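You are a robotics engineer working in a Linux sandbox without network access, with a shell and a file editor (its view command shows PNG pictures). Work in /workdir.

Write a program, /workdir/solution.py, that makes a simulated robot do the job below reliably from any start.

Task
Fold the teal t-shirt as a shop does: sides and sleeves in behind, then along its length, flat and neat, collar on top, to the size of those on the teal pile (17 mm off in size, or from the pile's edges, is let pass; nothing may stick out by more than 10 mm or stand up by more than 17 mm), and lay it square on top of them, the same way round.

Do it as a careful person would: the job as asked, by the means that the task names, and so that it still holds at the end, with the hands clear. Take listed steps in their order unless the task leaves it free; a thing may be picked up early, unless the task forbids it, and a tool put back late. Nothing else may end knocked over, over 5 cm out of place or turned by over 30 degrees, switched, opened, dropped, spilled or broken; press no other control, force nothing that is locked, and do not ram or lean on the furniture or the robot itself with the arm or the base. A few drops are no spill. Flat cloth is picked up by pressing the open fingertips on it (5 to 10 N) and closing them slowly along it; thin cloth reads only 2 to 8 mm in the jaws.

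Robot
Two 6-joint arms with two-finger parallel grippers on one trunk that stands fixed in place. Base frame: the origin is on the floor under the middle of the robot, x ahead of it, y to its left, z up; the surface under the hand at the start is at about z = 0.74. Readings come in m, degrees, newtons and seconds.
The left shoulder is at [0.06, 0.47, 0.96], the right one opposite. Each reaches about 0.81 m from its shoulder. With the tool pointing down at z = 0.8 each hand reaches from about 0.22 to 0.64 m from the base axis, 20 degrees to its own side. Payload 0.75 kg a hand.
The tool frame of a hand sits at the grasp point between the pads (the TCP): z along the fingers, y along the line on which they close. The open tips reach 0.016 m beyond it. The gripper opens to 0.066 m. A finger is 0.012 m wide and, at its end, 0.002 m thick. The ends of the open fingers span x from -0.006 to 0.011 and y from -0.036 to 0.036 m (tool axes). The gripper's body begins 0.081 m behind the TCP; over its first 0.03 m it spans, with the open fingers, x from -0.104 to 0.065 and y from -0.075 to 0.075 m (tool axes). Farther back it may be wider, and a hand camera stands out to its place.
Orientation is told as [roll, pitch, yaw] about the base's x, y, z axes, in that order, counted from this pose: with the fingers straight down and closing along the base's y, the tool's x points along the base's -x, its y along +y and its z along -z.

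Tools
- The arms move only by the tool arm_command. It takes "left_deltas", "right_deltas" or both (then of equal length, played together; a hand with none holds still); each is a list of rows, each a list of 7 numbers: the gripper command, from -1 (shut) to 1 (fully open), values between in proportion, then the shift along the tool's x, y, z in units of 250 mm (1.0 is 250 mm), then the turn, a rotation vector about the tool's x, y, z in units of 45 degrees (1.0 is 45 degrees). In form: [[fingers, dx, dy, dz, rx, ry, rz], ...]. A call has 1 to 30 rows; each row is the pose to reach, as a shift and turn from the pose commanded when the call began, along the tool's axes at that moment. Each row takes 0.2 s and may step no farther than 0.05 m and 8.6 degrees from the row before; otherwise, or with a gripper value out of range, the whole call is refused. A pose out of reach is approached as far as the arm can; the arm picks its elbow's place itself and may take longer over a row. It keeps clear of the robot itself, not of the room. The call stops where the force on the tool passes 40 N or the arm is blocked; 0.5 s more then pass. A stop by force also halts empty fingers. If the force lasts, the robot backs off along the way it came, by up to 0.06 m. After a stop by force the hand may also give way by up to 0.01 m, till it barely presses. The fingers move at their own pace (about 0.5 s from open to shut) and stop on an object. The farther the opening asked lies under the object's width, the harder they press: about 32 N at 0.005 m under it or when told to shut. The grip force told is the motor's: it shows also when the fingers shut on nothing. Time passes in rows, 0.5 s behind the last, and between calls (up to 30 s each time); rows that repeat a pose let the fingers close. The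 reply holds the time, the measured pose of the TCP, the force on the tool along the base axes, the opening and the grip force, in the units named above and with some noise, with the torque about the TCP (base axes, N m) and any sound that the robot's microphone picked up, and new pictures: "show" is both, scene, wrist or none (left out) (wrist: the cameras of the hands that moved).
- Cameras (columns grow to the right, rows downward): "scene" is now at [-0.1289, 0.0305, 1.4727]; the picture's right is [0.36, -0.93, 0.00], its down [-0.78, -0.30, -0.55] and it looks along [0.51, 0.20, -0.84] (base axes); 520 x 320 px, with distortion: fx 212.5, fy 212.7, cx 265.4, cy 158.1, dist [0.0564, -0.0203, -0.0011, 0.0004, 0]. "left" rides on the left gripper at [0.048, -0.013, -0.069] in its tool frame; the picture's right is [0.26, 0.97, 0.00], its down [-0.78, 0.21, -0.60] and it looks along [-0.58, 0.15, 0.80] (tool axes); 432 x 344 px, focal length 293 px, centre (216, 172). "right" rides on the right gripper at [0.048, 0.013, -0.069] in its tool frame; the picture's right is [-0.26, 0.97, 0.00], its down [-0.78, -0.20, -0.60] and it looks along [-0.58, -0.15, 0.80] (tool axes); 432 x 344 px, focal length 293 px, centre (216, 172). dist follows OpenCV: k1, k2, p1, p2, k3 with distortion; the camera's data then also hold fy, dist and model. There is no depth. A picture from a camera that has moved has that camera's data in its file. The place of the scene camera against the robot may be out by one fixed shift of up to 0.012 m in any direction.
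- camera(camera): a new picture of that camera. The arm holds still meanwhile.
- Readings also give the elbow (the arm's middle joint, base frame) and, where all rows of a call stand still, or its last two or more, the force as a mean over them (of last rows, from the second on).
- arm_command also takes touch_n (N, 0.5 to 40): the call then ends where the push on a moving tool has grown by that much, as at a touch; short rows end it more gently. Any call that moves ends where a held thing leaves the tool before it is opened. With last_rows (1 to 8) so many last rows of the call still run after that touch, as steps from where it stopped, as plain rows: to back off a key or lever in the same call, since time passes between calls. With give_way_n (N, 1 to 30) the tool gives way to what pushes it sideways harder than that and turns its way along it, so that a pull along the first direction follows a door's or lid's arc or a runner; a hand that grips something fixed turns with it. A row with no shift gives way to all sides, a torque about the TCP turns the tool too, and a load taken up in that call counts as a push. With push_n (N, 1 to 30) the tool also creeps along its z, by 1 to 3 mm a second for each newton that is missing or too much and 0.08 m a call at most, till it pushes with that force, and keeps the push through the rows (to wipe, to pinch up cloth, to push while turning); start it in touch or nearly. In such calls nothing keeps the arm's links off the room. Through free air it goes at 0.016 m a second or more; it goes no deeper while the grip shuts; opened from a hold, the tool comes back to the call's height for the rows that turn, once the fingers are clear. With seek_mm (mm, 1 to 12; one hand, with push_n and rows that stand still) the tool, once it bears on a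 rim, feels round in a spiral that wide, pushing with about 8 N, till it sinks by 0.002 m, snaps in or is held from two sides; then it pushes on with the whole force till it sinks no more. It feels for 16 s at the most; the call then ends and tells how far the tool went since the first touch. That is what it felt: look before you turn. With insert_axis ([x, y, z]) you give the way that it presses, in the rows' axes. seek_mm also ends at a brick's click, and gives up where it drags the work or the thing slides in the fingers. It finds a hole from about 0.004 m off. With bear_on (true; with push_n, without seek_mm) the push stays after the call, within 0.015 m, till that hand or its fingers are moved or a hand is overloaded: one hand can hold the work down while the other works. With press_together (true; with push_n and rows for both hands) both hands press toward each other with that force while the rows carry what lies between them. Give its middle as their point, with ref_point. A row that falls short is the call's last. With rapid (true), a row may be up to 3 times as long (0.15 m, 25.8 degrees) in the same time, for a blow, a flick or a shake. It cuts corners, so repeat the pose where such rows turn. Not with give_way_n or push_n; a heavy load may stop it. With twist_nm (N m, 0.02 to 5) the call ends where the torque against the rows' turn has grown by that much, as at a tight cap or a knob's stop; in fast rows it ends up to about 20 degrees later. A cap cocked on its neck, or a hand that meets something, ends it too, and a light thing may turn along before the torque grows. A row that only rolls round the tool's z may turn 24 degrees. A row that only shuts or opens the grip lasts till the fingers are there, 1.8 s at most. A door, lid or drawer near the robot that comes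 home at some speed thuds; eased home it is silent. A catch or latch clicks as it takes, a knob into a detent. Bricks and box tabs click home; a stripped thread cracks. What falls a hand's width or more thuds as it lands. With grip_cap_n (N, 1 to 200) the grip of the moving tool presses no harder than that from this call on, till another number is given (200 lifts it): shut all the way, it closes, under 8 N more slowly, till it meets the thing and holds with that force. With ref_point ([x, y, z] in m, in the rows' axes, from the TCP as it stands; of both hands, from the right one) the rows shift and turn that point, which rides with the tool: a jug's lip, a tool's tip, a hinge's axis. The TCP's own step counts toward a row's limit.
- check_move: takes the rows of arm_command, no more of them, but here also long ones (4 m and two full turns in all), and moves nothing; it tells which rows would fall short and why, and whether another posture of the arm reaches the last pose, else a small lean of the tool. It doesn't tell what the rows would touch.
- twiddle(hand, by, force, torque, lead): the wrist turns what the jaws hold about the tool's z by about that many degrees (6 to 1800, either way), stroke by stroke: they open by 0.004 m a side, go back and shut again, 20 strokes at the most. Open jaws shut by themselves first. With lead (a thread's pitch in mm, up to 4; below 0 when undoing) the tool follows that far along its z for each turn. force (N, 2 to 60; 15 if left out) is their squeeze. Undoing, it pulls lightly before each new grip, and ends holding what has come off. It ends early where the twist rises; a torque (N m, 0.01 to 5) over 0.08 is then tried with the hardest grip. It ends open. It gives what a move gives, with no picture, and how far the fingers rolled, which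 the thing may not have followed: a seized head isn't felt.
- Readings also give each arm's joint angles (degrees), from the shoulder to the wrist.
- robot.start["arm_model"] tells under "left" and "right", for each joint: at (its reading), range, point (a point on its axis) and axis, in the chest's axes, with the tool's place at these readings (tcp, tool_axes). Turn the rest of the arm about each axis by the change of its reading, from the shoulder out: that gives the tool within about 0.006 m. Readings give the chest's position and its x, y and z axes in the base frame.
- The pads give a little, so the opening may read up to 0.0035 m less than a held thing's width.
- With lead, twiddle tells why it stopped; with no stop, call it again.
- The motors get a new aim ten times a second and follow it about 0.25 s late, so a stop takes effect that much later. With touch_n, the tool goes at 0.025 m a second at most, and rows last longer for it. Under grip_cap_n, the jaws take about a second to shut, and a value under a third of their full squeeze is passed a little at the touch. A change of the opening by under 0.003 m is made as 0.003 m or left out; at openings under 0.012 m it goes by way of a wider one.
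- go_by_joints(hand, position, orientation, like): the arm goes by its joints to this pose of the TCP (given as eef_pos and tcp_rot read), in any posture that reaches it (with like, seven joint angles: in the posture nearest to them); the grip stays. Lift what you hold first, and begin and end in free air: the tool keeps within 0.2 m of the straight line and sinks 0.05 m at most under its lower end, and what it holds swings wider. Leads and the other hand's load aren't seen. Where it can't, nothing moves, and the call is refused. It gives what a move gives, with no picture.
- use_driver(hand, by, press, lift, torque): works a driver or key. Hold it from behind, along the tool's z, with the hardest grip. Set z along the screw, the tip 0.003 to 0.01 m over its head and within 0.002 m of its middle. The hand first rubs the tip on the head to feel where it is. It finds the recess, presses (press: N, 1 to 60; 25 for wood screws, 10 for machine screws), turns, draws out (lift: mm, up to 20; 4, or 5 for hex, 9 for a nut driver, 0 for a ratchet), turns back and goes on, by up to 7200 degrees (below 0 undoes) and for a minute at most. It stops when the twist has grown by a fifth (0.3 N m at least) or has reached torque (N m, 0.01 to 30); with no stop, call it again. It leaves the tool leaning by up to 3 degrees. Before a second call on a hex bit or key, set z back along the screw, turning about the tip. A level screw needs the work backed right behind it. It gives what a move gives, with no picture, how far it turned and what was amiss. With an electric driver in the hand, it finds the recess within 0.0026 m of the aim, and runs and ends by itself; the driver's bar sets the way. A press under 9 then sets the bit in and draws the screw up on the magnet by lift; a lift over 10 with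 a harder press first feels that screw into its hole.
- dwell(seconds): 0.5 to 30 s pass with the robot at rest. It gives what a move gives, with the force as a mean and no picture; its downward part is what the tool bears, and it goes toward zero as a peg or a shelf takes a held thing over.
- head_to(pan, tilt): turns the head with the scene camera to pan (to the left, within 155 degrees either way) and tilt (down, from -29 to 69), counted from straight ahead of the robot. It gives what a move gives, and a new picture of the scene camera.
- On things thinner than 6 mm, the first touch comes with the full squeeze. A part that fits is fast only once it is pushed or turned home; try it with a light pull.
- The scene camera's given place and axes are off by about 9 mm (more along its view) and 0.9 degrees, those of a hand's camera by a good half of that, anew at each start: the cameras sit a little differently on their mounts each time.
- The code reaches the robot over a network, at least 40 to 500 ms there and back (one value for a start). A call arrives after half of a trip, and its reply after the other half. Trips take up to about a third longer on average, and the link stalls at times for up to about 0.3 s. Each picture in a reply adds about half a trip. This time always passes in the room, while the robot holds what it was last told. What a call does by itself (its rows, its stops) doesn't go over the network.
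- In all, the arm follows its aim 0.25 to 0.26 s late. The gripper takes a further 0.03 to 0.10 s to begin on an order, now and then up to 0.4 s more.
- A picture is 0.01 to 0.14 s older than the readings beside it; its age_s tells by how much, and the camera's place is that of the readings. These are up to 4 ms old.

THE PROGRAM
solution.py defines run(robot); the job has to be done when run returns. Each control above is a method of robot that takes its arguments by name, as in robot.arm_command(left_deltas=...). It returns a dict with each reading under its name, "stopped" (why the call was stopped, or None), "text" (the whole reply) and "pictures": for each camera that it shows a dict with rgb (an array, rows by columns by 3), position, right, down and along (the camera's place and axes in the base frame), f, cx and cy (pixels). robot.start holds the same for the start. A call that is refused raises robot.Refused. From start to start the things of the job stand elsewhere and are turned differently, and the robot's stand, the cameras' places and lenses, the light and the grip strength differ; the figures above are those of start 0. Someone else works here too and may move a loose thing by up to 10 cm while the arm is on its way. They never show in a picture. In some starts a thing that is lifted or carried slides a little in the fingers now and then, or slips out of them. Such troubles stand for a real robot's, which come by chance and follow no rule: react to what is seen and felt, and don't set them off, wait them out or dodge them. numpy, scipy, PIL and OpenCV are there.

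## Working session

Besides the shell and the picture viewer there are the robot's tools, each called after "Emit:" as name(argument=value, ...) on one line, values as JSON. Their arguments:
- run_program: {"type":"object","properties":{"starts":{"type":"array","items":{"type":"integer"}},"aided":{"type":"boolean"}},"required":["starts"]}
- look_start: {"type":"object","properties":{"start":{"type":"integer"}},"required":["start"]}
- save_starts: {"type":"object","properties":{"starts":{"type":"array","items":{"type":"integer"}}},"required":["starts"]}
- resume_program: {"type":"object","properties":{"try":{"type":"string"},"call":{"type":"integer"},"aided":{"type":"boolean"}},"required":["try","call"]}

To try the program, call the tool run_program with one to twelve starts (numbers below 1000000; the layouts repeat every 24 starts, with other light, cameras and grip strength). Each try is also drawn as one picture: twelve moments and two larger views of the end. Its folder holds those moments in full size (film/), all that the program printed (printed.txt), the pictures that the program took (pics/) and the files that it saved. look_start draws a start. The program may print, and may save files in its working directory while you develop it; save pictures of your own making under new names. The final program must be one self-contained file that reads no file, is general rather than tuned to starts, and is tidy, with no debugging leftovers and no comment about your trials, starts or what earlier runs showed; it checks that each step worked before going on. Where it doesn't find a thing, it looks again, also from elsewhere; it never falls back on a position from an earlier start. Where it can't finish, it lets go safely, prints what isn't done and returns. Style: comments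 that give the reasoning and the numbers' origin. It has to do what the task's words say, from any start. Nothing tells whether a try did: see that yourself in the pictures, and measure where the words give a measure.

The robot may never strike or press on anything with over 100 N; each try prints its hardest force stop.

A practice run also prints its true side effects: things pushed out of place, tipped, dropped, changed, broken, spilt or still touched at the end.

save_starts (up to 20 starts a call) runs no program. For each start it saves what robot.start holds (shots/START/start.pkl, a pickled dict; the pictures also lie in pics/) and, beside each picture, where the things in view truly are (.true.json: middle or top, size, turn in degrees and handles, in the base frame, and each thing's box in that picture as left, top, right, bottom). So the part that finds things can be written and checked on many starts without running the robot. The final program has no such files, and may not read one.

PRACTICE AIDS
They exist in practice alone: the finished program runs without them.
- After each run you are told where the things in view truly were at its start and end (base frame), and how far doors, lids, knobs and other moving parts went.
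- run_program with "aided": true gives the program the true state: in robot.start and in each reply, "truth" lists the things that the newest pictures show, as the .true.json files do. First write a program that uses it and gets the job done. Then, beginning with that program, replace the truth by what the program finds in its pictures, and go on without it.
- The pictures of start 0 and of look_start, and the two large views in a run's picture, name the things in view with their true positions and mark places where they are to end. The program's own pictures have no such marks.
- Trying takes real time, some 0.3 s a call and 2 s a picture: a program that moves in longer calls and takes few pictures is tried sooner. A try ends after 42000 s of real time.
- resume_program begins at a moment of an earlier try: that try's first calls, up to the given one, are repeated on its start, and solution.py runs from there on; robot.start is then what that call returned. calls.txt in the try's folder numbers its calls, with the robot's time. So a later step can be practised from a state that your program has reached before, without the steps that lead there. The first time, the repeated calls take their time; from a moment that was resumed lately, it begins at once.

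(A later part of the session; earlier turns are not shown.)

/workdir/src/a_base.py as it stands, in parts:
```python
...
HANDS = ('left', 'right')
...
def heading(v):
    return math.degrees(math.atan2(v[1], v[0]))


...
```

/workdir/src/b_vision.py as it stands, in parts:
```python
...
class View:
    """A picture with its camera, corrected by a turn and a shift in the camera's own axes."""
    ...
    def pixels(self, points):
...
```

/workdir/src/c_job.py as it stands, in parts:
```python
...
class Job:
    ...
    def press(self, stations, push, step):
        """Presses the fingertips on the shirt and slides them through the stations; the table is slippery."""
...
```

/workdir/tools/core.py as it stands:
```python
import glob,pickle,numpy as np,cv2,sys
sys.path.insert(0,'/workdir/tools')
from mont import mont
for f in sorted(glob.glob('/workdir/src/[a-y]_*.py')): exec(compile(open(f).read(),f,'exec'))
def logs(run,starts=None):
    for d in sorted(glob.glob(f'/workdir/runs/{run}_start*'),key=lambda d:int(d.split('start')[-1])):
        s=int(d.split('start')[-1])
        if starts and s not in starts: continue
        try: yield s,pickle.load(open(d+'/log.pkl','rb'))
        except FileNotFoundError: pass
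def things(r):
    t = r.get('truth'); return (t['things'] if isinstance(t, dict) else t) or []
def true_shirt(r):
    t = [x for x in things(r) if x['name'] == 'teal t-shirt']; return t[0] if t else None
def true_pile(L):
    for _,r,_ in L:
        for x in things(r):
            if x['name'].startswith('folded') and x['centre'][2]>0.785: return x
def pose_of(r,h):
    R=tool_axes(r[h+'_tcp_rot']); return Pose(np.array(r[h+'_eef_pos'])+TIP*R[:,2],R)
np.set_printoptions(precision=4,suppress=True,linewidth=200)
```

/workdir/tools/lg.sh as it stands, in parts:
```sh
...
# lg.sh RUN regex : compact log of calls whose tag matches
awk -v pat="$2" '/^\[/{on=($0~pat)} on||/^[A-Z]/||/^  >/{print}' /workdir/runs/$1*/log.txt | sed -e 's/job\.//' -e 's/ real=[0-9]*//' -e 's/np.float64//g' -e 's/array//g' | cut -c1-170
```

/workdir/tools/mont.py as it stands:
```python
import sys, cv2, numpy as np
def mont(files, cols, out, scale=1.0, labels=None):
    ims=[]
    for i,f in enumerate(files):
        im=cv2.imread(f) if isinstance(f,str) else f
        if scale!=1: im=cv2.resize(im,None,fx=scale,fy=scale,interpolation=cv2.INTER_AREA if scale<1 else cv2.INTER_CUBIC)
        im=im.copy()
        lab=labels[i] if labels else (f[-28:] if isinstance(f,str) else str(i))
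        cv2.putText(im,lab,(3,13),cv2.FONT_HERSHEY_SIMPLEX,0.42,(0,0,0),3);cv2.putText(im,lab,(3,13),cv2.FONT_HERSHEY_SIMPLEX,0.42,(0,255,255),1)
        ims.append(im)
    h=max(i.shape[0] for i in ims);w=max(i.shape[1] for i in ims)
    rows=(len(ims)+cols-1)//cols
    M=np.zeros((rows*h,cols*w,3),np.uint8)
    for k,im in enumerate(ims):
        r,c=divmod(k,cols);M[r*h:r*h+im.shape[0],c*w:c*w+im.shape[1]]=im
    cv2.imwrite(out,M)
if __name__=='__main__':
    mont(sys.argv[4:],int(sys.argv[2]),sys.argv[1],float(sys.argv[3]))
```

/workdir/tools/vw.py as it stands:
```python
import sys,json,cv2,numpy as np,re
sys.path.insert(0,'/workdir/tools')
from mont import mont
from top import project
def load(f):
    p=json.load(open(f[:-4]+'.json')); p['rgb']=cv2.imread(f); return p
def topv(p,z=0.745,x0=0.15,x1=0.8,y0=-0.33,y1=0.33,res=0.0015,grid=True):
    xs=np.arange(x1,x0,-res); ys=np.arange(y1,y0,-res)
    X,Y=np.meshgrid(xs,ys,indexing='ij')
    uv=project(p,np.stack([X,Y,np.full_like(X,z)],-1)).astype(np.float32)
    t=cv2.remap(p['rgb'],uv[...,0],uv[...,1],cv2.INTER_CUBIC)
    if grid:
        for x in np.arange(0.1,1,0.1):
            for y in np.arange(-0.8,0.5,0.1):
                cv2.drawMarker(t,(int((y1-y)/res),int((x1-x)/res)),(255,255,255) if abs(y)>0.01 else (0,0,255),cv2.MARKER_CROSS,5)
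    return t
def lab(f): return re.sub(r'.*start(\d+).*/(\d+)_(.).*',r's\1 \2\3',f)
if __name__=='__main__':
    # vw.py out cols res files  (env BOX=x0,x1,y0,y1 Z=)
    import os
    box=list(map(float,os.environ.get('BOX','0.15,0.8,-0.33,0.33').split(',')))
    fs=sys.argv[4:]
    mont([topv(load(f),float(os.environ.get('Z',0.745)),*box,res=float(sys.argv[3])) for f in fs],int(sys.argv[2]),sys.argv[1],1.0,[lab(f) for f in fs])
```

Emit:
run_program(starts=[120,121,123,125,128,131,134,135,136,137,138,139], aided=true)

```text
start 120: the program ran to its end; ended at 250 s after 88 calls; force stops 0; side effects: tee pile was pushed out of place; picture: runs/064_start120/film.png
truly, at the start (base frame, m): teal t-shirt middle [0.423, 0.073, 0.768], its own corners (two of the hem, then the upper outer ends) [[0.37, 0.112, 0.742], [0.367, 0.02, 0.742], [0.386, -0.016, 0.741], [0.41, 0.166, 0.741]], the middle of its top edge [0.51, 0.02, 0.742], 21% lying open; folded teal t-shirt middle [0.45, -0.392, 0.792], turned -94.0 degrees; folded teal t-shirt middle [0.453, -0.401, 0.771], turned -93.0 degrees; folded teal t-shirt middle [0.458, -0.397, 0.75], turned -95.0 degrees
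truly, at the end (base frame, m): teal t-shirt middle [0.378, -0.388, 0.817], its own corners (two of the hem, then the upper outer ends) [[0.474, -0.385, 0.806], [0.389, -0.472, 0.818], [0.426, -0.422, 0.827], [0.414, -0.45, 0.805]], the middle of its top edge [0.479, -0.444, 0.804], 30% lying open; folded teal t-shirt middle [0.39, -0.396, 0.792], turned -121.0 degrees; folded teal t-shirt middle [0.389, -0.391, 0.771], turned -121.0 degrees; folded teal t-shirt middle [0.396, -0.383, 0.75], turned -123.0 degrees
TROUBLE the pile is not back in its place

start 121: the program ran to its end; ended at 281 s after 99 calls; force stops 1, the hardest at 43 N; side effects: tee pile was pushed out of place; tee pile was pushed out of place; picture: runs/064_start121/film.png
truly, at the start (base frame, m): teal t-shirt middle [0.398, 0.022, 0.768], its own corners (two of the hem, then the upper outer ends) [[0.335, 0.039, 0.742], [0.365, -0.048, 0.742], [0.395, -0.075, 0.741], [0.353, 0.104, 0.741]], the middle of its top edge [0.498, 0.003, 0.742], 21% lying open
truly, at the end (base frame, m): teal t-shirt middle [0.406, -0.399, 0.816], its own corners (two of the hem, then the upper outer ends) [[0.487, -0.365, 0.813], [0.486, -0.454, 0.811], [0.463, -0.367, 0.831], [0.413, -0.433, 0.802]], the middle of its top edge [0.527, -0.396, 0.805], 27% lying open; folded teal t-shirt middle [0.433, -0.401, 0.79], turned -93.0 degrees; folded teal t-shirt middle [0.434, -0.399, 0.763], turned -91.0 degrees; folded teal t-shirt middle [0.424, -0.303, 0.75], turned -94.0 degrees
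TROUBLE the pile is not back in its place

start 123: the program ran to its end; ended at 239 s after 93 calls; force stops 0; side effects: tee pile was pushed out of place; picture: runs/064_start123/film.png
truly, at the start (base frame, m): teal t-shirt middle [0.446, -0.095, 0.768], its own corners (two of the hem, then the upper outer ends) [[0.388, -0.065, 0.742], [0.399, -0.156, 0.742], [0.423, -0.189, 0.741], [0.419, -0.006, 0.741]], the middle of its top edge [0.54, -0.135, 0.742], 21% lying open
truly, at the end (base frame, m): teal t-shirt middle [0.372, 0.086, 0.753], its own corners (two of the hem, then the upper outer ends) [[0.282, 0.144, 0.744], [0.267, 0.076, 0.747], [0.368, 0.127, 0.744], [0.335, 0.037, 0.754]], the middle of its top edge [0.27, 0.131, 0.742], 26% lying open; folded teal t-shirt middle [0.375, -0.196, 0.792], turned -81.0 degrees; folded teal t-shirt middle [0.382, -0.196, 0.771], turned -79.0 degrees
TROUBLE the pile does not slide

start 125: the program ran to its end; ended at 219 s after 67 calls; force stops 0; side effects: tee pile was pushed out of place; picture: runs/064_start125/film.png
truly, at the start (base frame, m): teal t-shirt middle [0.4, -0.067, 0.768], its own corners (two of the hem, then the upper outer ends) [[0.336, -0.052, 0.742], [0.368, -0.138, 0.742], [0.4, -0.164, 0.741], [0.352, 0.013, 0.741]], the middle of its top edge [0.5, -0.083, 0.742], 20% lying open; folded teal t-shirt middle [0.392, -0.641, 0.792], turned -77.0 degrees; folded teal t-shirt middle [0.398, -0.644, 0.771], turned -75.0 degrees; folded teal t-shirt middle [0.402, -0.635, 0.75], turned -78.0 degrees
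truly, at the end (base frame, m): teal t-shirt middle [0.379, 0.083, 0.752], its own corners (two of the hem, then the upper outer ends) [[0.302, 0.118, 0.747], [0.282, 0.093, 0.744], [0.364, 0.131, 0.747], [0.333, 0.036, 0.758]], the middle of its top edge [0.271, 0.122, 0.742], 27% lying open; folded teal t-shirt middle [0.375, -0.195, 0.792], turned -82.0 degrees; folded teal t-shirt middle [0.382, -0.196, 0.771], turned -81.0 degrees
TROUBLE the pile does not slide

start 128: the program ran to its end; ended at 493 s after 139 calls; force stops 0; side effects: none; picture: runs/064_start128/film.png
truly, at the start (base frame, m): teal t-shirt middle [0.381, -0.036, 0.768], its own corners (two of the hem, then the upper outer ends) [[0.33, 0.005, 0.742], [0.321, -0.086, 0.742], [0.338, -0.123, 0.741], [0.373, 0.057, 0.741]], the middle of its top edge [0.464, -0.095, 0.742], 20% lying open; folded teal t-shirt middle [0.325, -0.515, 0.792], turned -70.0 degrees; folded teal t-shirt middle [0.331, -0.522, 0.771], turned -69.0 degrees; folded teal t-shirt middle [0.335, -0.512, 0.75], turned -72.0 degrees
truly, at the end (base frame, m): teal t-shirt middle [0.34, -0.033, 0.752], its own corners (two of the hem, then the upper outer ends) [[0.504, 0.078, 0.747], [0.261, 0.128, 0.752], [0.395, 0.071, 0.759], [0.357, -0.229, 0.748]], the middle of its top edge [0.359, -0.166, 0.755], 46% lying open; folded teal t-shirt middle [0.325, -0.515, 0.792], turned -70.0 degrees; folded teal t-shirt middle [0.331, -0.522, 0.771], turned -69.0 degrees; folded teal t-shirt middle [0.335, -0.512, 0.75], turned -72.0 degrees
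TROUBLE the shirt does not come to lie flat

start 131: the program ran to its end; ended at 256 s after 95 calls; force stops 0; side effects: tee pile was pushed out of place; picture: runs/064_start131/film.png
truly, at the start (base frame, m): teal t-shirt middle [0.446, 0.076, 0.768], its own corners (two of the hem, then the upper outer ends) [[0.381, 0.069, 0.742], [0.44, -0.001, 0.742], [0.478, -0.015, 0.741], [0.375, 0.136, 0.741]], the middle of its top edge [0.546, 0.095, 0.742], 20% lying open; folded teal t-shirt middle [0.354, -0.384, 0.792], turned -82.0 degrees; folded teal t-shirt middle [0.36, -0.385, 0.771], turned -81.0 degrees; folded teal t-shirt middle [0.365, -0.379, 0.75], turned -83.0 degrees
truly, at the end (base frame, m): teal t-shirt middle [0.358, -0.39, 0.816], its own corners (two of the hem, then the upper outer ends) [[0.436, -0.341, 0.811], [0.418, -0.474, 0.82], [0.392, -0.347, 0.822], [0.408, -0.423, 0.816]], the middle of its top edge [0.475, -0.386, 0.804], 28% lying open; folded teal t-shirt middle [0.375, -0.38, 0.792], turned -82.0 degrees; folded teal t-shirt middle [0.382, -0.376, 0.761], turned -81.0 degrees; folded teal t-shirt middle [0.375, -0.298, 0.75], turned -85.0 degrees

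start 134: the program ran to its end; ended at 322 s after 117 calls; force stops 0; side effects: tee pile was pushed out of place; picture: runs/064_start134/film.png
truly, at the start (base frame, m): teal t-shirt middle [0.485, 0.049, 0.768], its own corners (two of the hem, then the upper outer ends) [[0.42, 0.058, 0.742], [0.46, -0.024, 0.742], [0.493, -0.047, 0.741], [0.43, 0.125, 0.741]], the middle of its top edge [0.586, 0.041, 0.742], 20% lying open; folded teal t-shirt middle [0.475, -0.495, 0.792], turned -120.0 degrees; folded teal t-shirt middle [0.473, -0.499, 0.771], turned -119.0 degrees; folded teal t-shirt middle [0.48, -0.497, 0.75], turned -121.0 degrees
truly, at the end (base frame, m): teal t-shirt middle [0.352, -0.419, 0.817], its own corners (two of the hem, then the upper outer ends) [[0.445, -0.461, 0.805], [0.342, -0.498, 0.811], [0.393, -0.44, 0.824], [0.337, -0.444, 0.816]], the middle of its top edge [0.425, -0.519, 0.804], 29% lying open; folded teal t-shirt middle [0.356, -0.443, 0.792], turned -149.0 degrees; folded teal t-shirt middle [0.352, -0.445, 0.771], turned -149.0 degrees; folded teal t-shirt middle [0.362, -0.442, 0.75], turned -151.0 degrees
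TROUBLE the pile is not back in its place

start 135: the program ran to its end; ended at 284 s after 92 calls; force stops 1, the hardest at 43 N; side effects: tee pile was pushed out of place; picture: runs/064_start135/film.png
truly, at the start (base frame, m): teal t-shirt middle [0.474, -0.141, 0.768], its own corners (two of the hem, then the upper outer ends) [[0.409, -0.131, 0.742], [0.448, -0.214, 0.742], [0.481, -0.237, 0.741], [0.42, -0.064, 0.741]], the middle of its top edge [0.575, -0.15, 0.742], 21% lying open
truly, at the end (base frame, m): teal t-shirt middle [0.362, -0.428, 0.817], its own corners (two of the hem, then the upper outer ends) [[0.436, -0.481, 0.806], [0.341, -0.542, 0.81], [0.427, -0.431, 0.833], [0.334, -0.487, 0.824]], the middle of its top edge [0.441, -0.506, 0.804], 27% lying open; folded teal t-shirt middle [0.372, -0.438, 0.792], turned -139.0 degrees; folded teal t-shirt middle [0.369, -0.435, 0.771], turned -141.0 degrees; folded teal t-shirt middle [0.378, -0.429, 0.75], turned -144.0 degrees
TROUBLE the pile is not back in its place

start 136: the program ran to its end; ended at 305 s after 101 calls; force stops 0; side effects: none; picture: runs/064_start136/film.png
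truly, at the start (base frame, m): teal t-shirt middle [0.433, -0.032, 0.768], its own corners (two of the hem, then the upper outer ends) [[0.368, -0.02, 0.742], [0.405, -0.104, 0.742], [0.438, -0.128, 0.741], [0.381, 0.046, 0.741]], the middle of its top edge [0.534, -0.042, 0.742], 20% lying open
truly, at the end (base frame, m): teal t-shirt middle [0.448, -0.531, 0.816], its own corners (two of the hem, then the upper outer ends) [[0.534, -0.55, 0.808], [0.468, -0.631, 0.807], [0.508, -0.517, 0.821], [0.455, -0.595, 0.815]], the middle of its top edge [0.531, -0.614, 0.804], 29% lying open; folded teal t-shirt middle [0.461, -0.548, 0.792], turned -127.0 degrees; folded teal t-shirt middle [0.457, -0.55, 0.771], turned -126.0 degrees; folded teal t-shirt middle [0.454, -0.535, 0.75], turned -127.0 degrees

start 137: the program ran to its end; ended at 408 s after 120 calls; force stops 0; side effects: none; picture: runs/064_start137/film.png
truly, at the start (base frame, m): teal t-shirt middle [0.455, -0.091, 0.768], its own corners (two of the hem, then the upper outer ends) [[0.392, -0.074, 0.742], [0.422, -0.161, 0.742], [0.452, -0.188, 0.741], [0.41, -0.009, 0.741]], the middle of its top edge [0.555, -0.11, 0.742], 20% lying open
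truly, at the end (base frame, m): teal t-shirt middle [0.438, 0.058, 0.747], its own corners (two of the hem, then the upper outer ends) [[0.517, -0.013, 0.756], [0.262, -0.146, 0.752], [0.61, -0.098, 0.741], [0.362, 0.315, 0.745]], the middle of its top edge [0.568, 0.162, 0.742], 65% lying open; folded teal t-shirt middle [0.503, -0.567, 0.792], turned -84.0 degrees; folded teal t-shirt middle [0.509, -0.569, 0.771], turned -83.0 degrees
TROUBLE the shirt does not come to lie flat

start 138: the program ran to its end; ended at 279 s after 95 calls; force stops 0; side effects: none; picture: runs/064_start138/film.png
truly, at the start (base frame, m): teal t-shirt middle [0.395, -0.105, 0.768], its own corners (two of the hem, then the upper outer ends) [[0.33, -0.096, 0.742], [0.37, -0.179, 0.742], [0.404, -0.201, 0.741], [0.34, -0.029, 0.741]], the middle of its top edge [0.496, -0.112, 0.742], 21% lying open
truly, at the end (base frame, m): teal t-shirt middle [0.403, -0.53, 0.816], its own corners (two of the hem, then the upper outer ends) [[0.494, -0.483, 0.805], [0.47, -0.61, 0.811], [0.458, -0.502, 0.826], [0.443, -0.577, 0.817]], the middle of its top edge [0.517, -0.542, 0.804], 29% lying open; folded teal t-shirt middle [0.415, -0.524, 0.792], turned -93.0 degrees; folded teal t-shirt middle [0.419, -0.53, 0.771], turned -91.0 degrees; folded teal t-shirt middle [0.424, -0.525, 0.75], turned -92.0 degrees

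start 139: the program ran to its end; ended at 231 s after 72 calls; force stops 0; side effects: tee pile was pushed out of place; picture: runs/064_start139/film.png
truly, at the start (base frame, m): teal t-shirt middle [0.407, 0.089, 0.768], its own corners (two of the hem, then the upper outer ends) [[0.342, 0.094, 0.742], [0.388, 0.014, 0.742], [0.423, -0.006, 0.741], [0.348, 0.161, 0.741]], the middle of its top edge [0.509, 0.089, 0.742], 20% lying open; folded teal t-shirt middle [0.428, -0.39, 0.792], turned -73.0 degrees; folded teal t-shirt middle [0.435, -0.395, 0.771], turned -72.0 degrees; folded teal t-shirt middle [0.438, -0.386, 0.75], turned -74.0 degrees
truly, at the end (base frame, m): teal t-shirt middle [0.374, 0.083, 0.753], its own corners (two of the hem, then the upper outer ends) [[0.297, 0.152, 0.744], [0.27, 0.101, 0.746], [0.352, 0.12, 0.752], [0.332, 0.027, 0.757]], the middle of its top edge [0.275, 0.139, 0.742], 26% lying open; folded teal t-shirt middle [0.374, -0.192, 0.792], turned -82.0 degrees; folded teal t-shirt middle [0.381, -0.194, 0.771], turned -80.0 degrees
TROUBLE the pile does not slide
```

```bash
cd /workdir; for s in 120 121 123 125 128 131 134 135 136 137 138 139; do echo "== $s"; grep -h "^MISHAP\|^HALF\|^TELL laid\|^TELL end\|^NO WAY\|stopped in\|out of reach\|^GOAL" runs/064_start$s/log.txt | sed -e 's/job\.//' -e 's/ real=[0-9]*//' | cut -c1-175; done
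```

```text
== 120
[19] fold_first_side.attempt.pinch_open_side.pinch both t=49.8  ["left hand out of reach, approached as far as the arm can: row 1 (row 1: the arm would meet the robot's body; 
HALF 0.442027154600082 [0.1192, 0.2433] [97.0, 94.0, 89.0, 84.0, 89.0, 91.0, 94.0, 99.0, 104.0] 0.0
GOAL F(0.265,-0.194,-1.9) F(0.262,-0.190,-1.9)
TELL laid [0.376, -0.197, 0.792] -93.0 [[-116, -85, 19], [61, -104, 13], [91, 101, 4], [-118, 75, 22]] 0.846
[84] return_pile.shove right t=244.8  ["right hand out of reach, approached as far as the arm can: row 1 (row 1: the arm would meet the robot's body; short by 0.01 m and 0.0 d
[85] return_pile.shove.stand_back right t=245.7  ["right hand out of reach, approached as far as the arm can: row 1 (row 1: the arm would meet the robot's body; short by 0.03 
== 121
HALF 0.44030133031938723 [0.1229, 0.2348] [82.0, 88.0, 87.0, 85.0, 88.0, 90.0, 91.0, 93.0, 94.0] 0.0
GOAL F(0.270,-0.190,0.2) F(0.263,-0.193,0.2)
TELL laid [0.378, -0.193, 0.792] -91.0 [[-135, 69, 30], [-112, -85, 17], [75, -83, 9], [89, 88, 10]] 0.842
[98] return_pile.shove right t=275.7 stopped in row 4 (right hand): the force on the tool passed its limit at 43 N (the readings are from after the stop); the commanded pose i
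== 123
[23] fold_first_side.attempt.pinch_open_side.pinch left t=55.9  ["left hand out of reach, approached as far as the arm can: row 1 (row 1: the arm would meet the robot's body; 
[25] fold_first_side.attempt.pinch_open_side.pinch! left t=57.7  ["left hand out of reach, approached as far as the arm can: row 2 (row 2: the arm would meet the robot's body;
[35] fold_first_side.attempt.pinch_open_side.pinch! left t=74.8  ["left hand out of reach, approached as far as the arm can: row 3 (row 3: the arm would meet the robot's body;
MISHAP pinch_open_side the cloth does not come into the fingers
HALF 0.4351089703672982 [0.1128, 0.2478] [83.0, 83.0, 78.0, 79.0, 81.0, 79.0, 80.0, 80.0, 80.0] 0.0
[58] attempt.fold_far_side.let_go.stand_back both t=137.7  ["left hand out of reach, approached as far as the arm can: row 2 (row 2: the arm would meet the robot's body; short
== 125
HALF 0.4388288624819089 [0.1056, 0.2442] [86.0, 87.0, 89.0, 88.0, 91.0, 93.0, 94.0, 95.0, 95.0] 0.0
== 128
HALF 0.4396360028045871 [0.1084, 0.2501] [79.0, 65.0, 54.0, 33.0, 31.0, 36.0, 45.0, 57.0, 62.0] 0.0
[43] fold_first_side.lay_crosswise.carry both t=127.0  ['left hand out of reach, approached as far as the arm can: row 5 (row 5: the arm is stretched; short by 0.004 m and 1.0
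MISHAP a move was cut short
[55] fold_first_side.attempt.spread.carry both t=170.0 stopped in row 15 (right hand): the held thing left the tool; the commanded pose is now the measured one 
MISHAP spread the cloth slipped out of the fingers
MISHAP pinch_open_side the shirt did not come open
MISHAP pinch_open_side the shirt did not come open
MISHAP the shirt did not come open
MISHAP pinch_open_side the shirt did not come open
MISHAP pinch_open_side the shirt did not come open
MISHAP the shirt did not come open
MISHAP pinch_open_side a corner is not where it was seen
HALF 0.41175773747901256 [0.0965, 0.1382] [37.0, 67.0, 115.0, 119.0, 121.0, 128.0, 132.0, 131.0, 113.0] 0.0
MISHAP <lambda> a corner is not where it was seen
MISHAP <lambda> a corner is not where it was seen
MISHAP <lambda> a corner is not where it was seen
MISHAP a corner is not where it was seen
MISHAP pinch_open_side the shirt did not come open
MISHAP pinch_open_side the shirt did not come open
MISHAP the shirt did not come open
[135] fold_first_side.attempt.pinch_open_side.pinch both t=474.5  ['left hand out of reach, approached as far as the arm can: row 16 (row 16: the arm would meet the other arm;
MISHAP pinch_open_side a corner cannot be reached
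[137] fold_first_side.attempt.pinch_open_side.pinch both t=483.9  ['left hand out of reach, approached as far as the arm can: row 16 (row 16: the arm would meet the other arm;
MISHAP pinch_open_side a corner cannot be reached
MISHAP a corner cannot be reached
== 131
HALF 0.4396565134284825 [0.1082, 0.2552] [77.0, 82.0, 82.0, 77.0, 81.0, 84.0, 85.0, 89.0, 86.0] 0.0
GOAL F(0.268,-0.220,5.8) F(0.265,-0.213,5.8)
TELL laid [0.378, -0.204, 0.792] -85.0 [[-115, 81, 11], [-112, -93, 25], [82, -96, 1], [102, 70, 10]] 0.837
TELL end [0.375, -0.38, 0.792] -82.0 [[-115, 82, 12], [-114, -93, 24], [81, -97, 0], [103, 68, 9]] 0.837
== 134
HALF 0.4500056342464025 [0.1207, 0.2433] [89.0, 88.0, 85.0, 80.0, 85.0, 84.0, 85.0, 86.0, 87.0] 0.0
GOAL F(0.267,-0.174,-6.5) F(0.267,-0.177,-6.5)
TELL laid [0.378, -0.195, 0.792] -97.0 [[-115, -78, 27], [84, -70, 8], [93, 99, 8], [-123, 87, 18]] 0.851
[113] return_pile.shove right t=316.0  ["right hand out of reach, approached as far as the arm can: row 13 (row 13: the arm would meet the robot's body; short by 0.006 m and 0
[114] return_pile.shove.stand_back right t=316.9  ["right hand out of reach, approached as far as the arm can: row 1 (row 1: the arm would meet the robot's body; short by 0.03
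== 135
HALF 0.4417877066865738 [0.109, 0.2465] [83.0, 87.0, 85.0, 82.0, 86.0, 86.0, 88.0, 89.0, 91.0] 0.0
[37] attempt.fold_far_side.let_go.stand_back both t=115.5  ["left hand out of reach, approached as far as the arm can: row 3 (row 3: the arm would meet the robot's body; short
GOAL F(0.275,-0.184,-5.3) F(0.266,-0.174,-5.3)
TELL laid [0.383, -0.19, 0.792] -95.0 [[-111, -82, 25], [81, -87, 11], [89, 88, 1], [-113, 83, 24]] 0.84
[91] return_pile.shove right t=279.2 stopped in row 3 (right hand): the force on the tool passed its limit at 43 N (the readings are from after the stop); the commanded pose i
== 136
HALF 0.4385586262568324 [0.1022, 0.2428] [72.0, 79.0, 79.0, 76.0, 81.0, 85.0, 88.0, 89.0, 91.0] 0.0
GOAL F(0.271,-0.179,-5.1) F(0.268,-0.171,-5.1)
TELL laid [0.381, -0.184, 0.792] -96.0 [[-115, -85, 26], [90, -78, 10], [96, 91, 8], [-116, 85, 33]] 0.84
TELL end [0.461, -0.548, 0.792] -127.0 [[-117, -84, 25], [90, -79, 9], [98, 89, 8], [-116, 87, 33]] 0.84
== 137
[39] fold_first_side.lay_crosswise.carry both t=107.0  ['left hand out of reach, approached as far as the arm can: row 5 (row 5: the arm is stretched; short by 0.008 m and 1.0
MISHAP a move was cut short
MISHAP pinch_open_side the shirt did not come open
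MISHAP pinch_open_side the shirt did not come open
MISHAP the shirt did not come open
MISHAP pinch_open_side the shirt did not come open
MISHAP pinch_open_side the shirt did not come open
MISHAP the shirt did not come open
MISHAP pinch_open_side the shirt did not come open
MISHAP pinch_open_side the shirt did not come open
MISHAP the shirt did not come open
MISHAP pinch_open_side the shirt did not come open
MISHAP pinch_open_side the shirt did not come open
MISHAP the shirt did not come open
MISHAP pinch_open_side the shirt did not come open
MISHAP pinch_open_side the shirt did not come open
MISHAP the shirt did not come open
MISHAP pinch_open_side the shirt did not come open
MISHAP pinch_open_side the shirt did not come open
MISHAP the shirt did not come open
MISHAP pinch_open_side the shirt did not come open
MISHAP pinch_open_side the shirt did not come open
MISHAP the shirt did not come open
== 138
HALF 0.4421024526906485 [0.1082, 0.2444] [96.0, 95.0, 90.0, 89.0, 94.0, 93.0, 92.0, 93.0, 92.0] 0.0
[37] attempt.fold_far_side.let_go.stand_back both t=119.2  ["left hand out of reach, approached as far as the arm can: row 3 (row 3: the arm would meet the robot's body; short
GOAL F(0.262,-0.201,1.2) F(0.261,-0.196,1.2)
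TELL laid [0.373, -0.193, 0.792] -90.0 [[-107, -92, 24], [84, -106, 2], [98, 88, 7], [-106, 83, 17]] 0.837
TELL end [0.415, -0.524, 0.792] -93.0 [[-108, -93, 24], [83, -109, 2], [99, 85, 7], [-105, 82, 17]] 0.837
== 139
HALF 0.4400940329042409 [0.1082, 0.2454] [84.0, 88.0, 87.0, 85.0, 87.0, 85.0, 85.0, 86.0, 84.0] 0.0
[37] attempt.fold_far_side.let_go.stand_back both t=117.5  ["left hand out of reach, approached as far as the arm can: row 2 (row 2: the arm would meet the robot's body; short
```

```bash
cd /workdir && CROP=40,20,400,330 python3 tools/pics.py v/a.png 6 0.72 064 'r:job.look_down:0,r:job.look_down:1,r:job.look_down:3' 120,121,131,134,135,136,138,139
```

```text
(no output)
```

View /workdir/v/a.png

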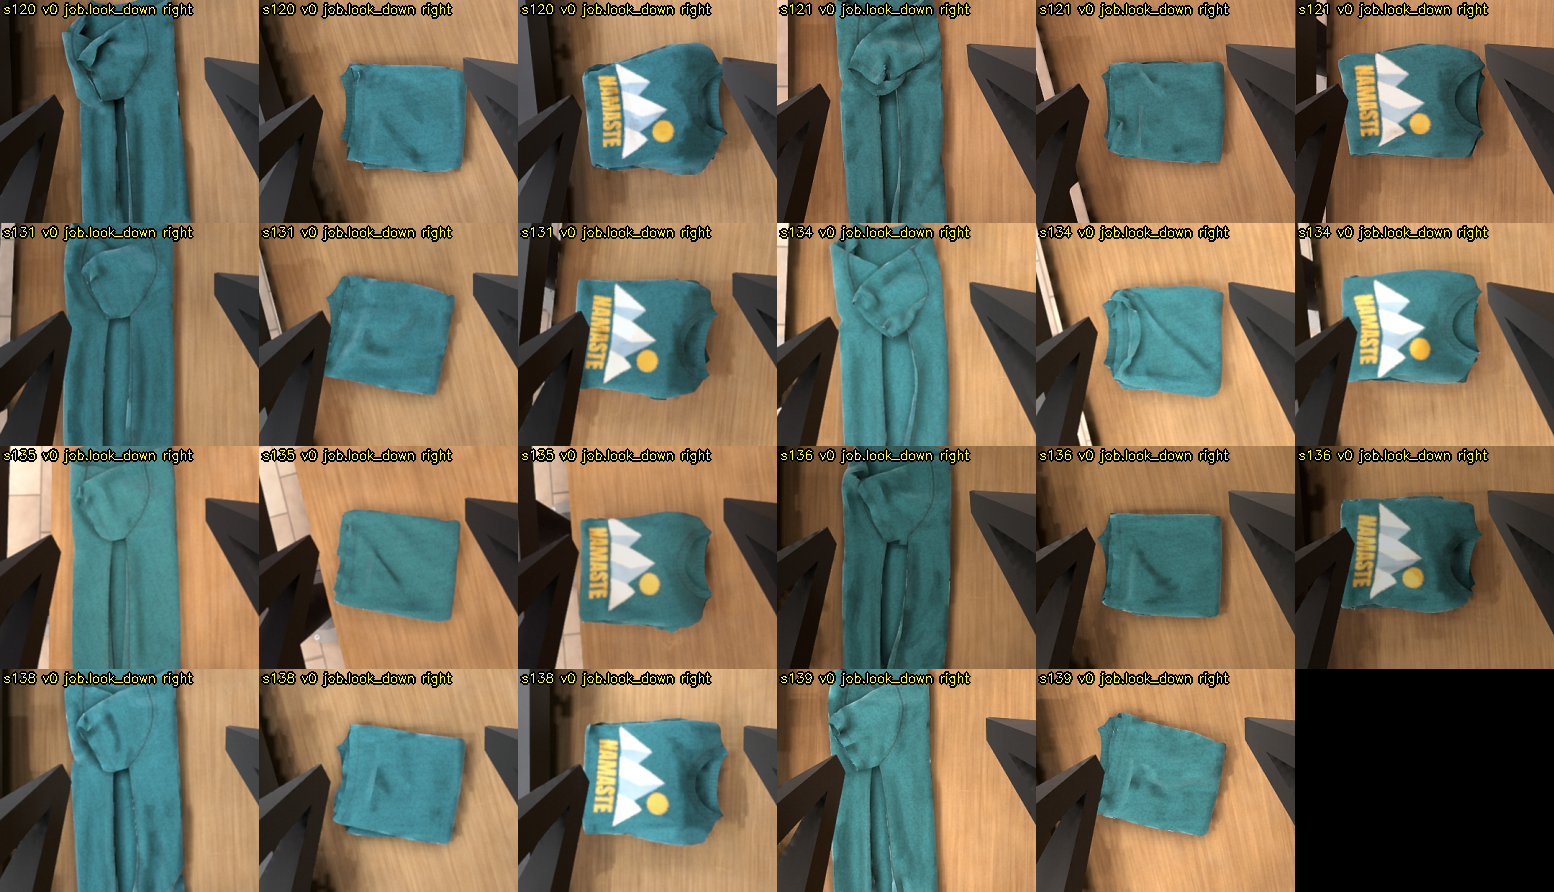

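```bash
cd /workdir && cat > tools/t8.py <<'E'
exec(open('tools/core.py').read())
import re
tags=['fold_near_side.let_go','smooth.press.stand','fold_far_side.let_go','fold_length.let_go','stage.*stand_back','turn_onto_pile.let_go']
print(tags)
for run in sys.argv[1].split(','):
  for s,L in logs(run):
    out=[]
    for tag in tags:
        rs=[(i,r) for i,(t,r,_) in enumerate(L) if re.search(tag,t) and true_shirt(r) and r.get('pictures')]
        out.append(f"{1000*(true_shirt(rs[-1][1])['top_z']-(0.802 if 'onto' in tag else 0.74)):3.0f}@{rs[-1][0]:<3d}" if rs else '   -   ')
    rs=[r for t,r,_ in L if 'fold_far_side.let_go' in t and true_shirt(r)]
    print(run,s,*out, [round(1000*(c[2]-0.74)) for c in true_shirt(rs[-1])['own_corners']] if rs else '')
E
python3 tools/t8.py 064,063; python3 - <<'E'
exec(open('/workdir/tools/core.py').read())
for s,L in logs('064',[136]): print(true_shirt(L[-1][1]))
E
```

```text
['fold_near_side.let_go', 'smooth.press.stand', 'fold_far_side.let_go', 'fold_length.let_go', 'stage.*stand_back', 'turn_onto_pile.let_go']
064 120  35@27   36@30   38@37   40@49   37@52   44@70  [10, 10, 5, 30]
064 121  38@42   39@45   40@52   39@64   37@67   40@85  [12, 9, 23, 27]
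064 123  37@48   34@51   34@63   40@75   38@78     -    [16, 17, 5, 19]
064 125  32@27   29@30   31@37   40@49   37@52     -    [20, 17, 10, 26]
064 128  38@102  41@105    -       -       -       -    
064 131  34@37   31@40   32@47   50@59   43@62   35@83  [14, 26, 15, 19]
064 134  36@37   36@40   37@47   50@64   39@70   49@97  [13, 20, 5, 27]
064 135  35@27   27@30   29@42   38@54   33@57   38@78  [12, 16, 11, 26]
064 136  38@27   36@30   35@37   37@49   36@52   38@73  [14, 10, 7, 35]
064 137    -       -       -       -       -       -    
064 138  27@27   27@30   27@42   41@54   39@57   35@75  [20, 16, 18, 19]
064 139  33@27   32@30   32@42   49@54   46@57     -    [14, 17, 23, 20]
063 7    -     24@4    33@11   38@20   37@23   37@50  [13, 15, 13, 33]
{'name': 'teal t-shirt', 'centre': [0.448, -0.531, 0.816], 'corners': [[0.317, -0.545, 0.827], [0.485, -0.665, 0.811], [0.593, -0.536, 0.81], [0.421, -0.409, 0.835]], 'top_z': 0.84, 'own_corners': [[0.534, -0.55, 0.808], [0.468, -0.631, 0.807], [0.508, -0.517, 0.821], [0.455, -0.595, 0.815]], 'lies_open': 0.29, 'neck': [0.531, -0.614, 0.804]}
```

```bash
cd /workdir && python3 tools/pics.py v/a.png 6 0.6 064 'l:turn_onto_pile.carry:-1,r:turn_onto_pile.carry:-1,s:turn_onto_pile.carry:0' 120,131,134,136
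```

```text
(no output)
```

View /workdir/v/a.png

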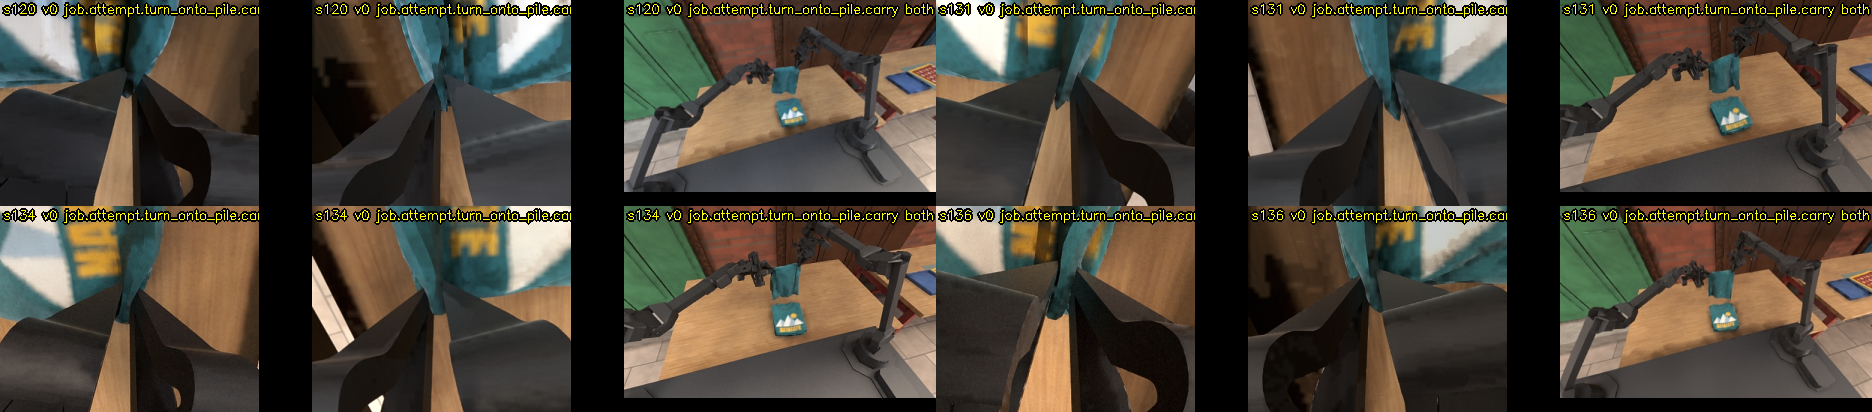

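```bash
cd /workdir && CROP=110,0,330,190 python3 tools/pics.py v/a.png 6 1.17 064 'l:pinch_open_side.pinch! :-1,l:fold_near_side.carry:0,r:job.look_down:0' 120,121,134,136,125,138,135,131; for s in 120 121 134 136 125 138 135 131; do echo -n "$s near: "; grep -A1 "pinch_open_side.pinch!" runs/064_start$s/log.txt | grep -o "left tip.*gap [0-9.]*" | grep -o "gap.*" | tr '\n' ' ';  echo -n " far: "; grep -A1 "fold_far_side.pinch!" runs/064_start$s/log.txt | grep -o "left tip.*gap [0-9.]*" | grep -o "gap.*" | tr '\n' ' '; echo; done
```

```text
120 near: gap 0.0013  far: gap 0.0033 
121 near: gap 0.0 gap 0.0 gap 0.0 gap 0.0022  far: gap 0.0022 
134 near: gap 0.0 gap 0.0 gap 0.0018  far: gap 0.0022 
136 near: gap 0.0029  far: gap 0.0021 
125 near: gap 0.0022  far: gap 0.0027 
138 near: gap 0.0016  far: gap 0.0024 
135 near: gap 0.0031  far: gap 0.0021 
131 near: gap 0.0023  far: gap 0.002 
```

View /workdir/v/a.png

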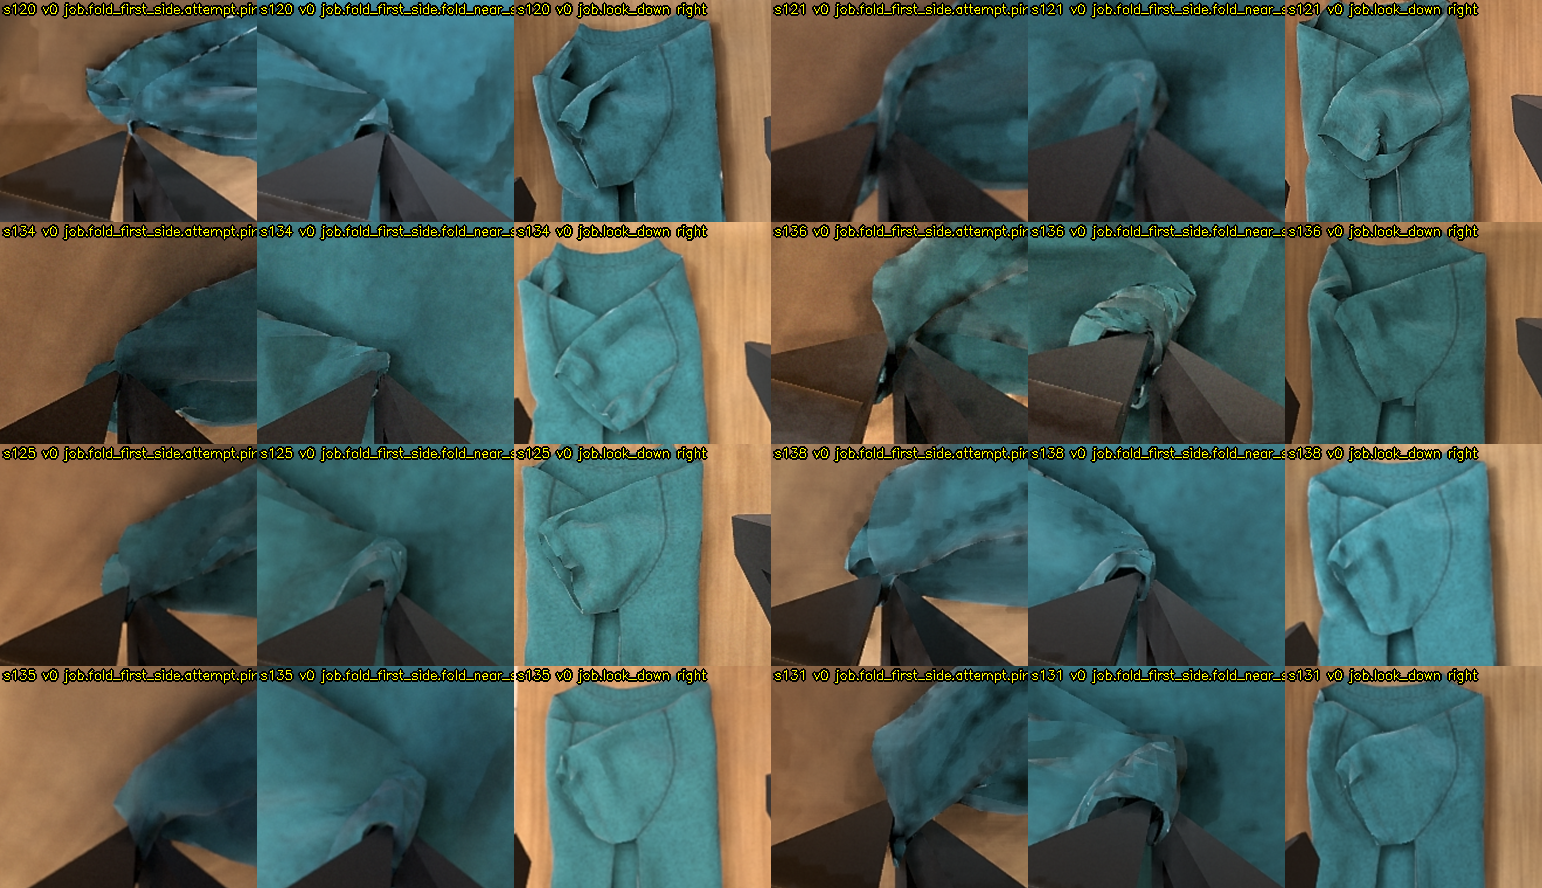

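```bash
cd /workdir && CROP=90,0,350,200 python3 tools/pics.py v/a.png 6 0.98 064 'r:spread.pinch both:0,l:pinch_open_side.pinch both:0,l:fold_far_side.pinch both:0' 120,121,134,136,125,138,135,131,139,123; for s in 120 121 134 136 125 138 135 131 139 123; do echo -n "$s spread: "; grep -A2 "spread.pinch!" runs/064_start$s/log.txt | grep  " tip.*gap [0-9.]*" | awk '{printf "%s %s  ", substr($1,1,1), $NF}'; echo; done
```

```text
120 spread: l 0.0037  r 0.004  
121 spread: l 0.0026  r 0.003  
134 spread: l 0.0036  r 0.0029  
136 spread: l 0.0042  r 0.0018  
125 spread: l 0.0035  r 0.0027  
138 spread: l 0.0032  r 0.002  
135 spread: l 0.0043  r 0.0024  
131 spread: l 0.004  r 0.0026  
139 spread: l 0.0032  r 0.002  
123 spread: l 0.0034  r 0.0038  
```

View /workdir/v/a.png

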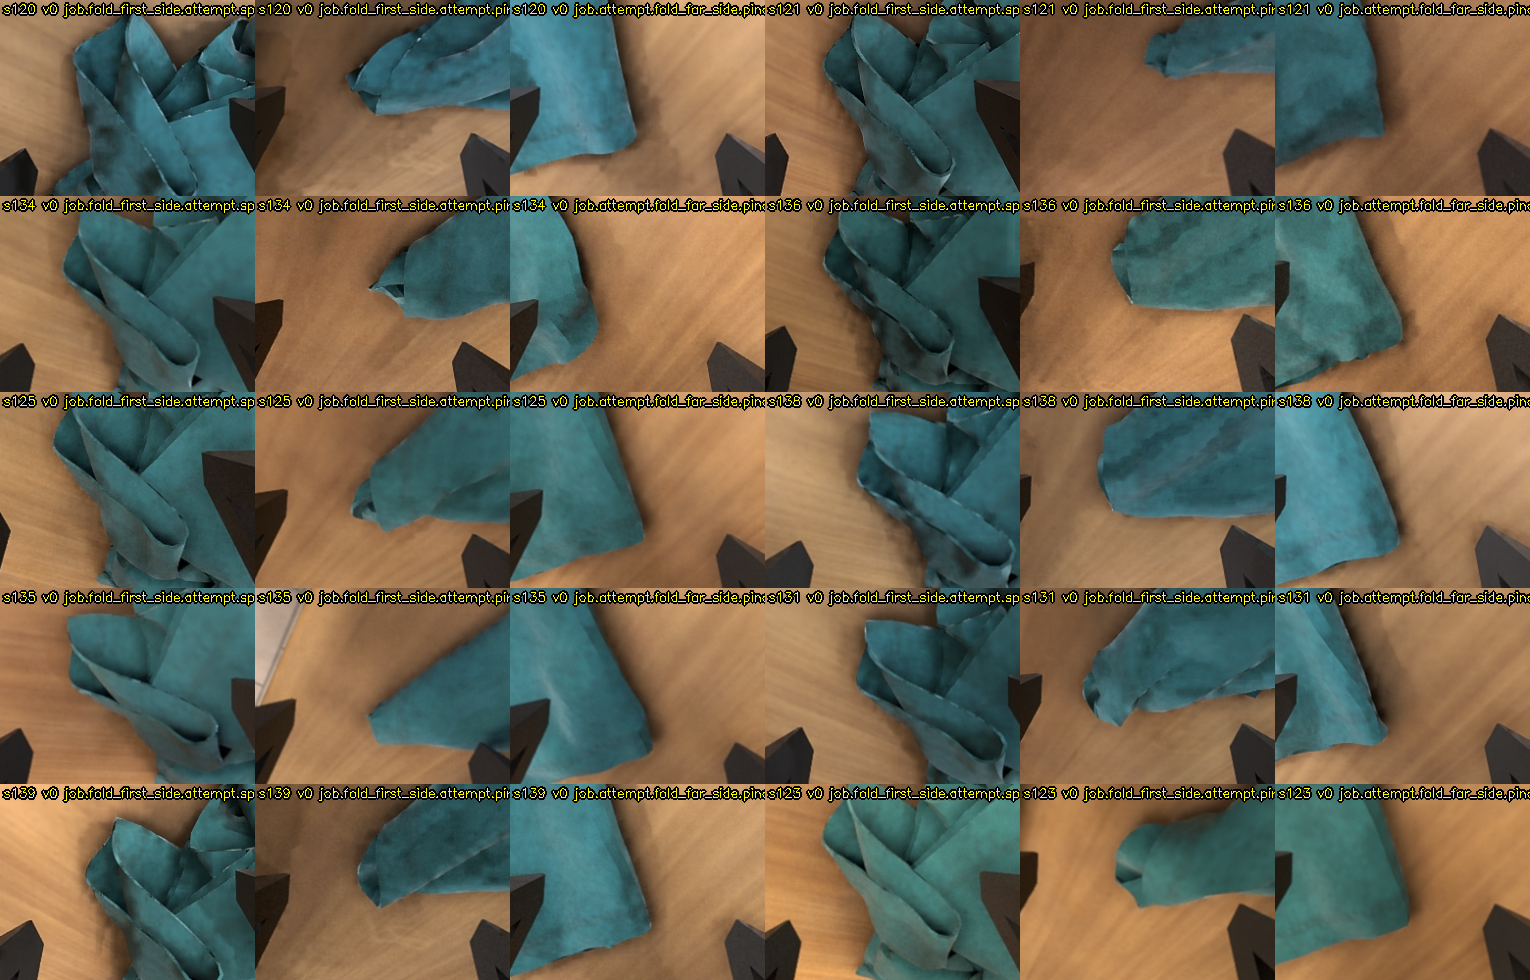

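```bash
cd /workdir && cat > tools/t9.py <<'E'
exec(open('tools/core.py').read())
ims=[];labs=[]
run=sys.argv[1]
for s,L in logs(run):
    i=[k for k,(t,r,_) in enumerate(L) if 'spread.pinch both' in t][0]
    k=[k for k,(t,r,_) in enumerate(L) if 'spread.carry' in t][0]
    e=[k for k,(t,r,_) in enumerate(L) if 'spread.let_go' in t][0]
    T=true_shirt(L[i][1]); oc=np.array(T['own_corners']); H=np.array(true_shirt(L[k][1])['own_corners'])
    print(s,'heap dir',round(heading(np.array(T['neck'])-T['centre'])),'grip-corner L',np.round(1000*(pose_of(L[k][1],'left').tip-H[3])),'R',np.round(1000*(pose_of(L[k][1],'right').tip-H[2])))
    if s in map(int,sys.argv[2].split(',')):
      for h in HANDS:
        p=L[i][1]['pictures'][h]; im=np.ascontiguousarray(p['rgb'][...,::-1]); V=View(p)
        for c in oc: cv2.circle(im,tuple(np.round(V.pixels(c)).astype(int)),4,(0,0,255),1)
        q=pose_of(L[k-1][1],h)
        for sg in (-1,1): cv2.circle(im,tuple(np.round(V.pixels(q.tip+sg*0.0275*q.axes[:,1])).astype(int)),3,(0,255,255),-1)
        ims.append(im); labs.append(f'{s} {h}')
      from vw import topv
      p=dict(L[e][1]['pictures']['scene']); p['rgb']=np.ascontiguousarray(p['rgb'][...,::-1]); ims.append(topv(p,0.745,0.18,0.70,-0.25,0.40,res=0.0015)); labs.append('')
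mont(ims,3,'v/a.png',1.0,labs)
E
python3 tools/t9.py 064 120,131,138
```

```text
120 heap dir -31 grip-corner L [-1.  7. 58.] R [ 5.  5. 10.]
121 heap dir -11 grip-corner L [-2. 25. 39.] R [-2. -3.  2.]
123 heap dir -23 grip-corner L [11.  5. 51.] R [ 5.  7. -6.]
125 heap dir -9 grip-corner L [15.  0. 22.] R [-1. -2. -8.]
128 heap dir -35 grip-corner L [ 5. 13. 68.] R [-1.  4. -3.]
131 heap dir 11 grip-corner L [ 3. -6.  2.] R [-3.  0. -8.]
134 heap dir -5 grip-corner L [14. 24. 30.] R [ 0. -0. -5.]
135 heap dir -5 grip-corner L [-4. -0.  7.] R [-14.  -4.  -2.]
136 heap dir -6 grip-corner L [ 1.  2. 13.] R [-9. 11. 14.]
137 heap dir -11 grip-corner L [13. -5. 78.] R [ -0.  -1. -11.]
138 heap dir -4 grip-corner L [23. -3. 30.] R [-14.  -2.  11.]
139 heap dir 0 grip-corner L [25. -2. 38.] R [-6.  6. 13.]
```

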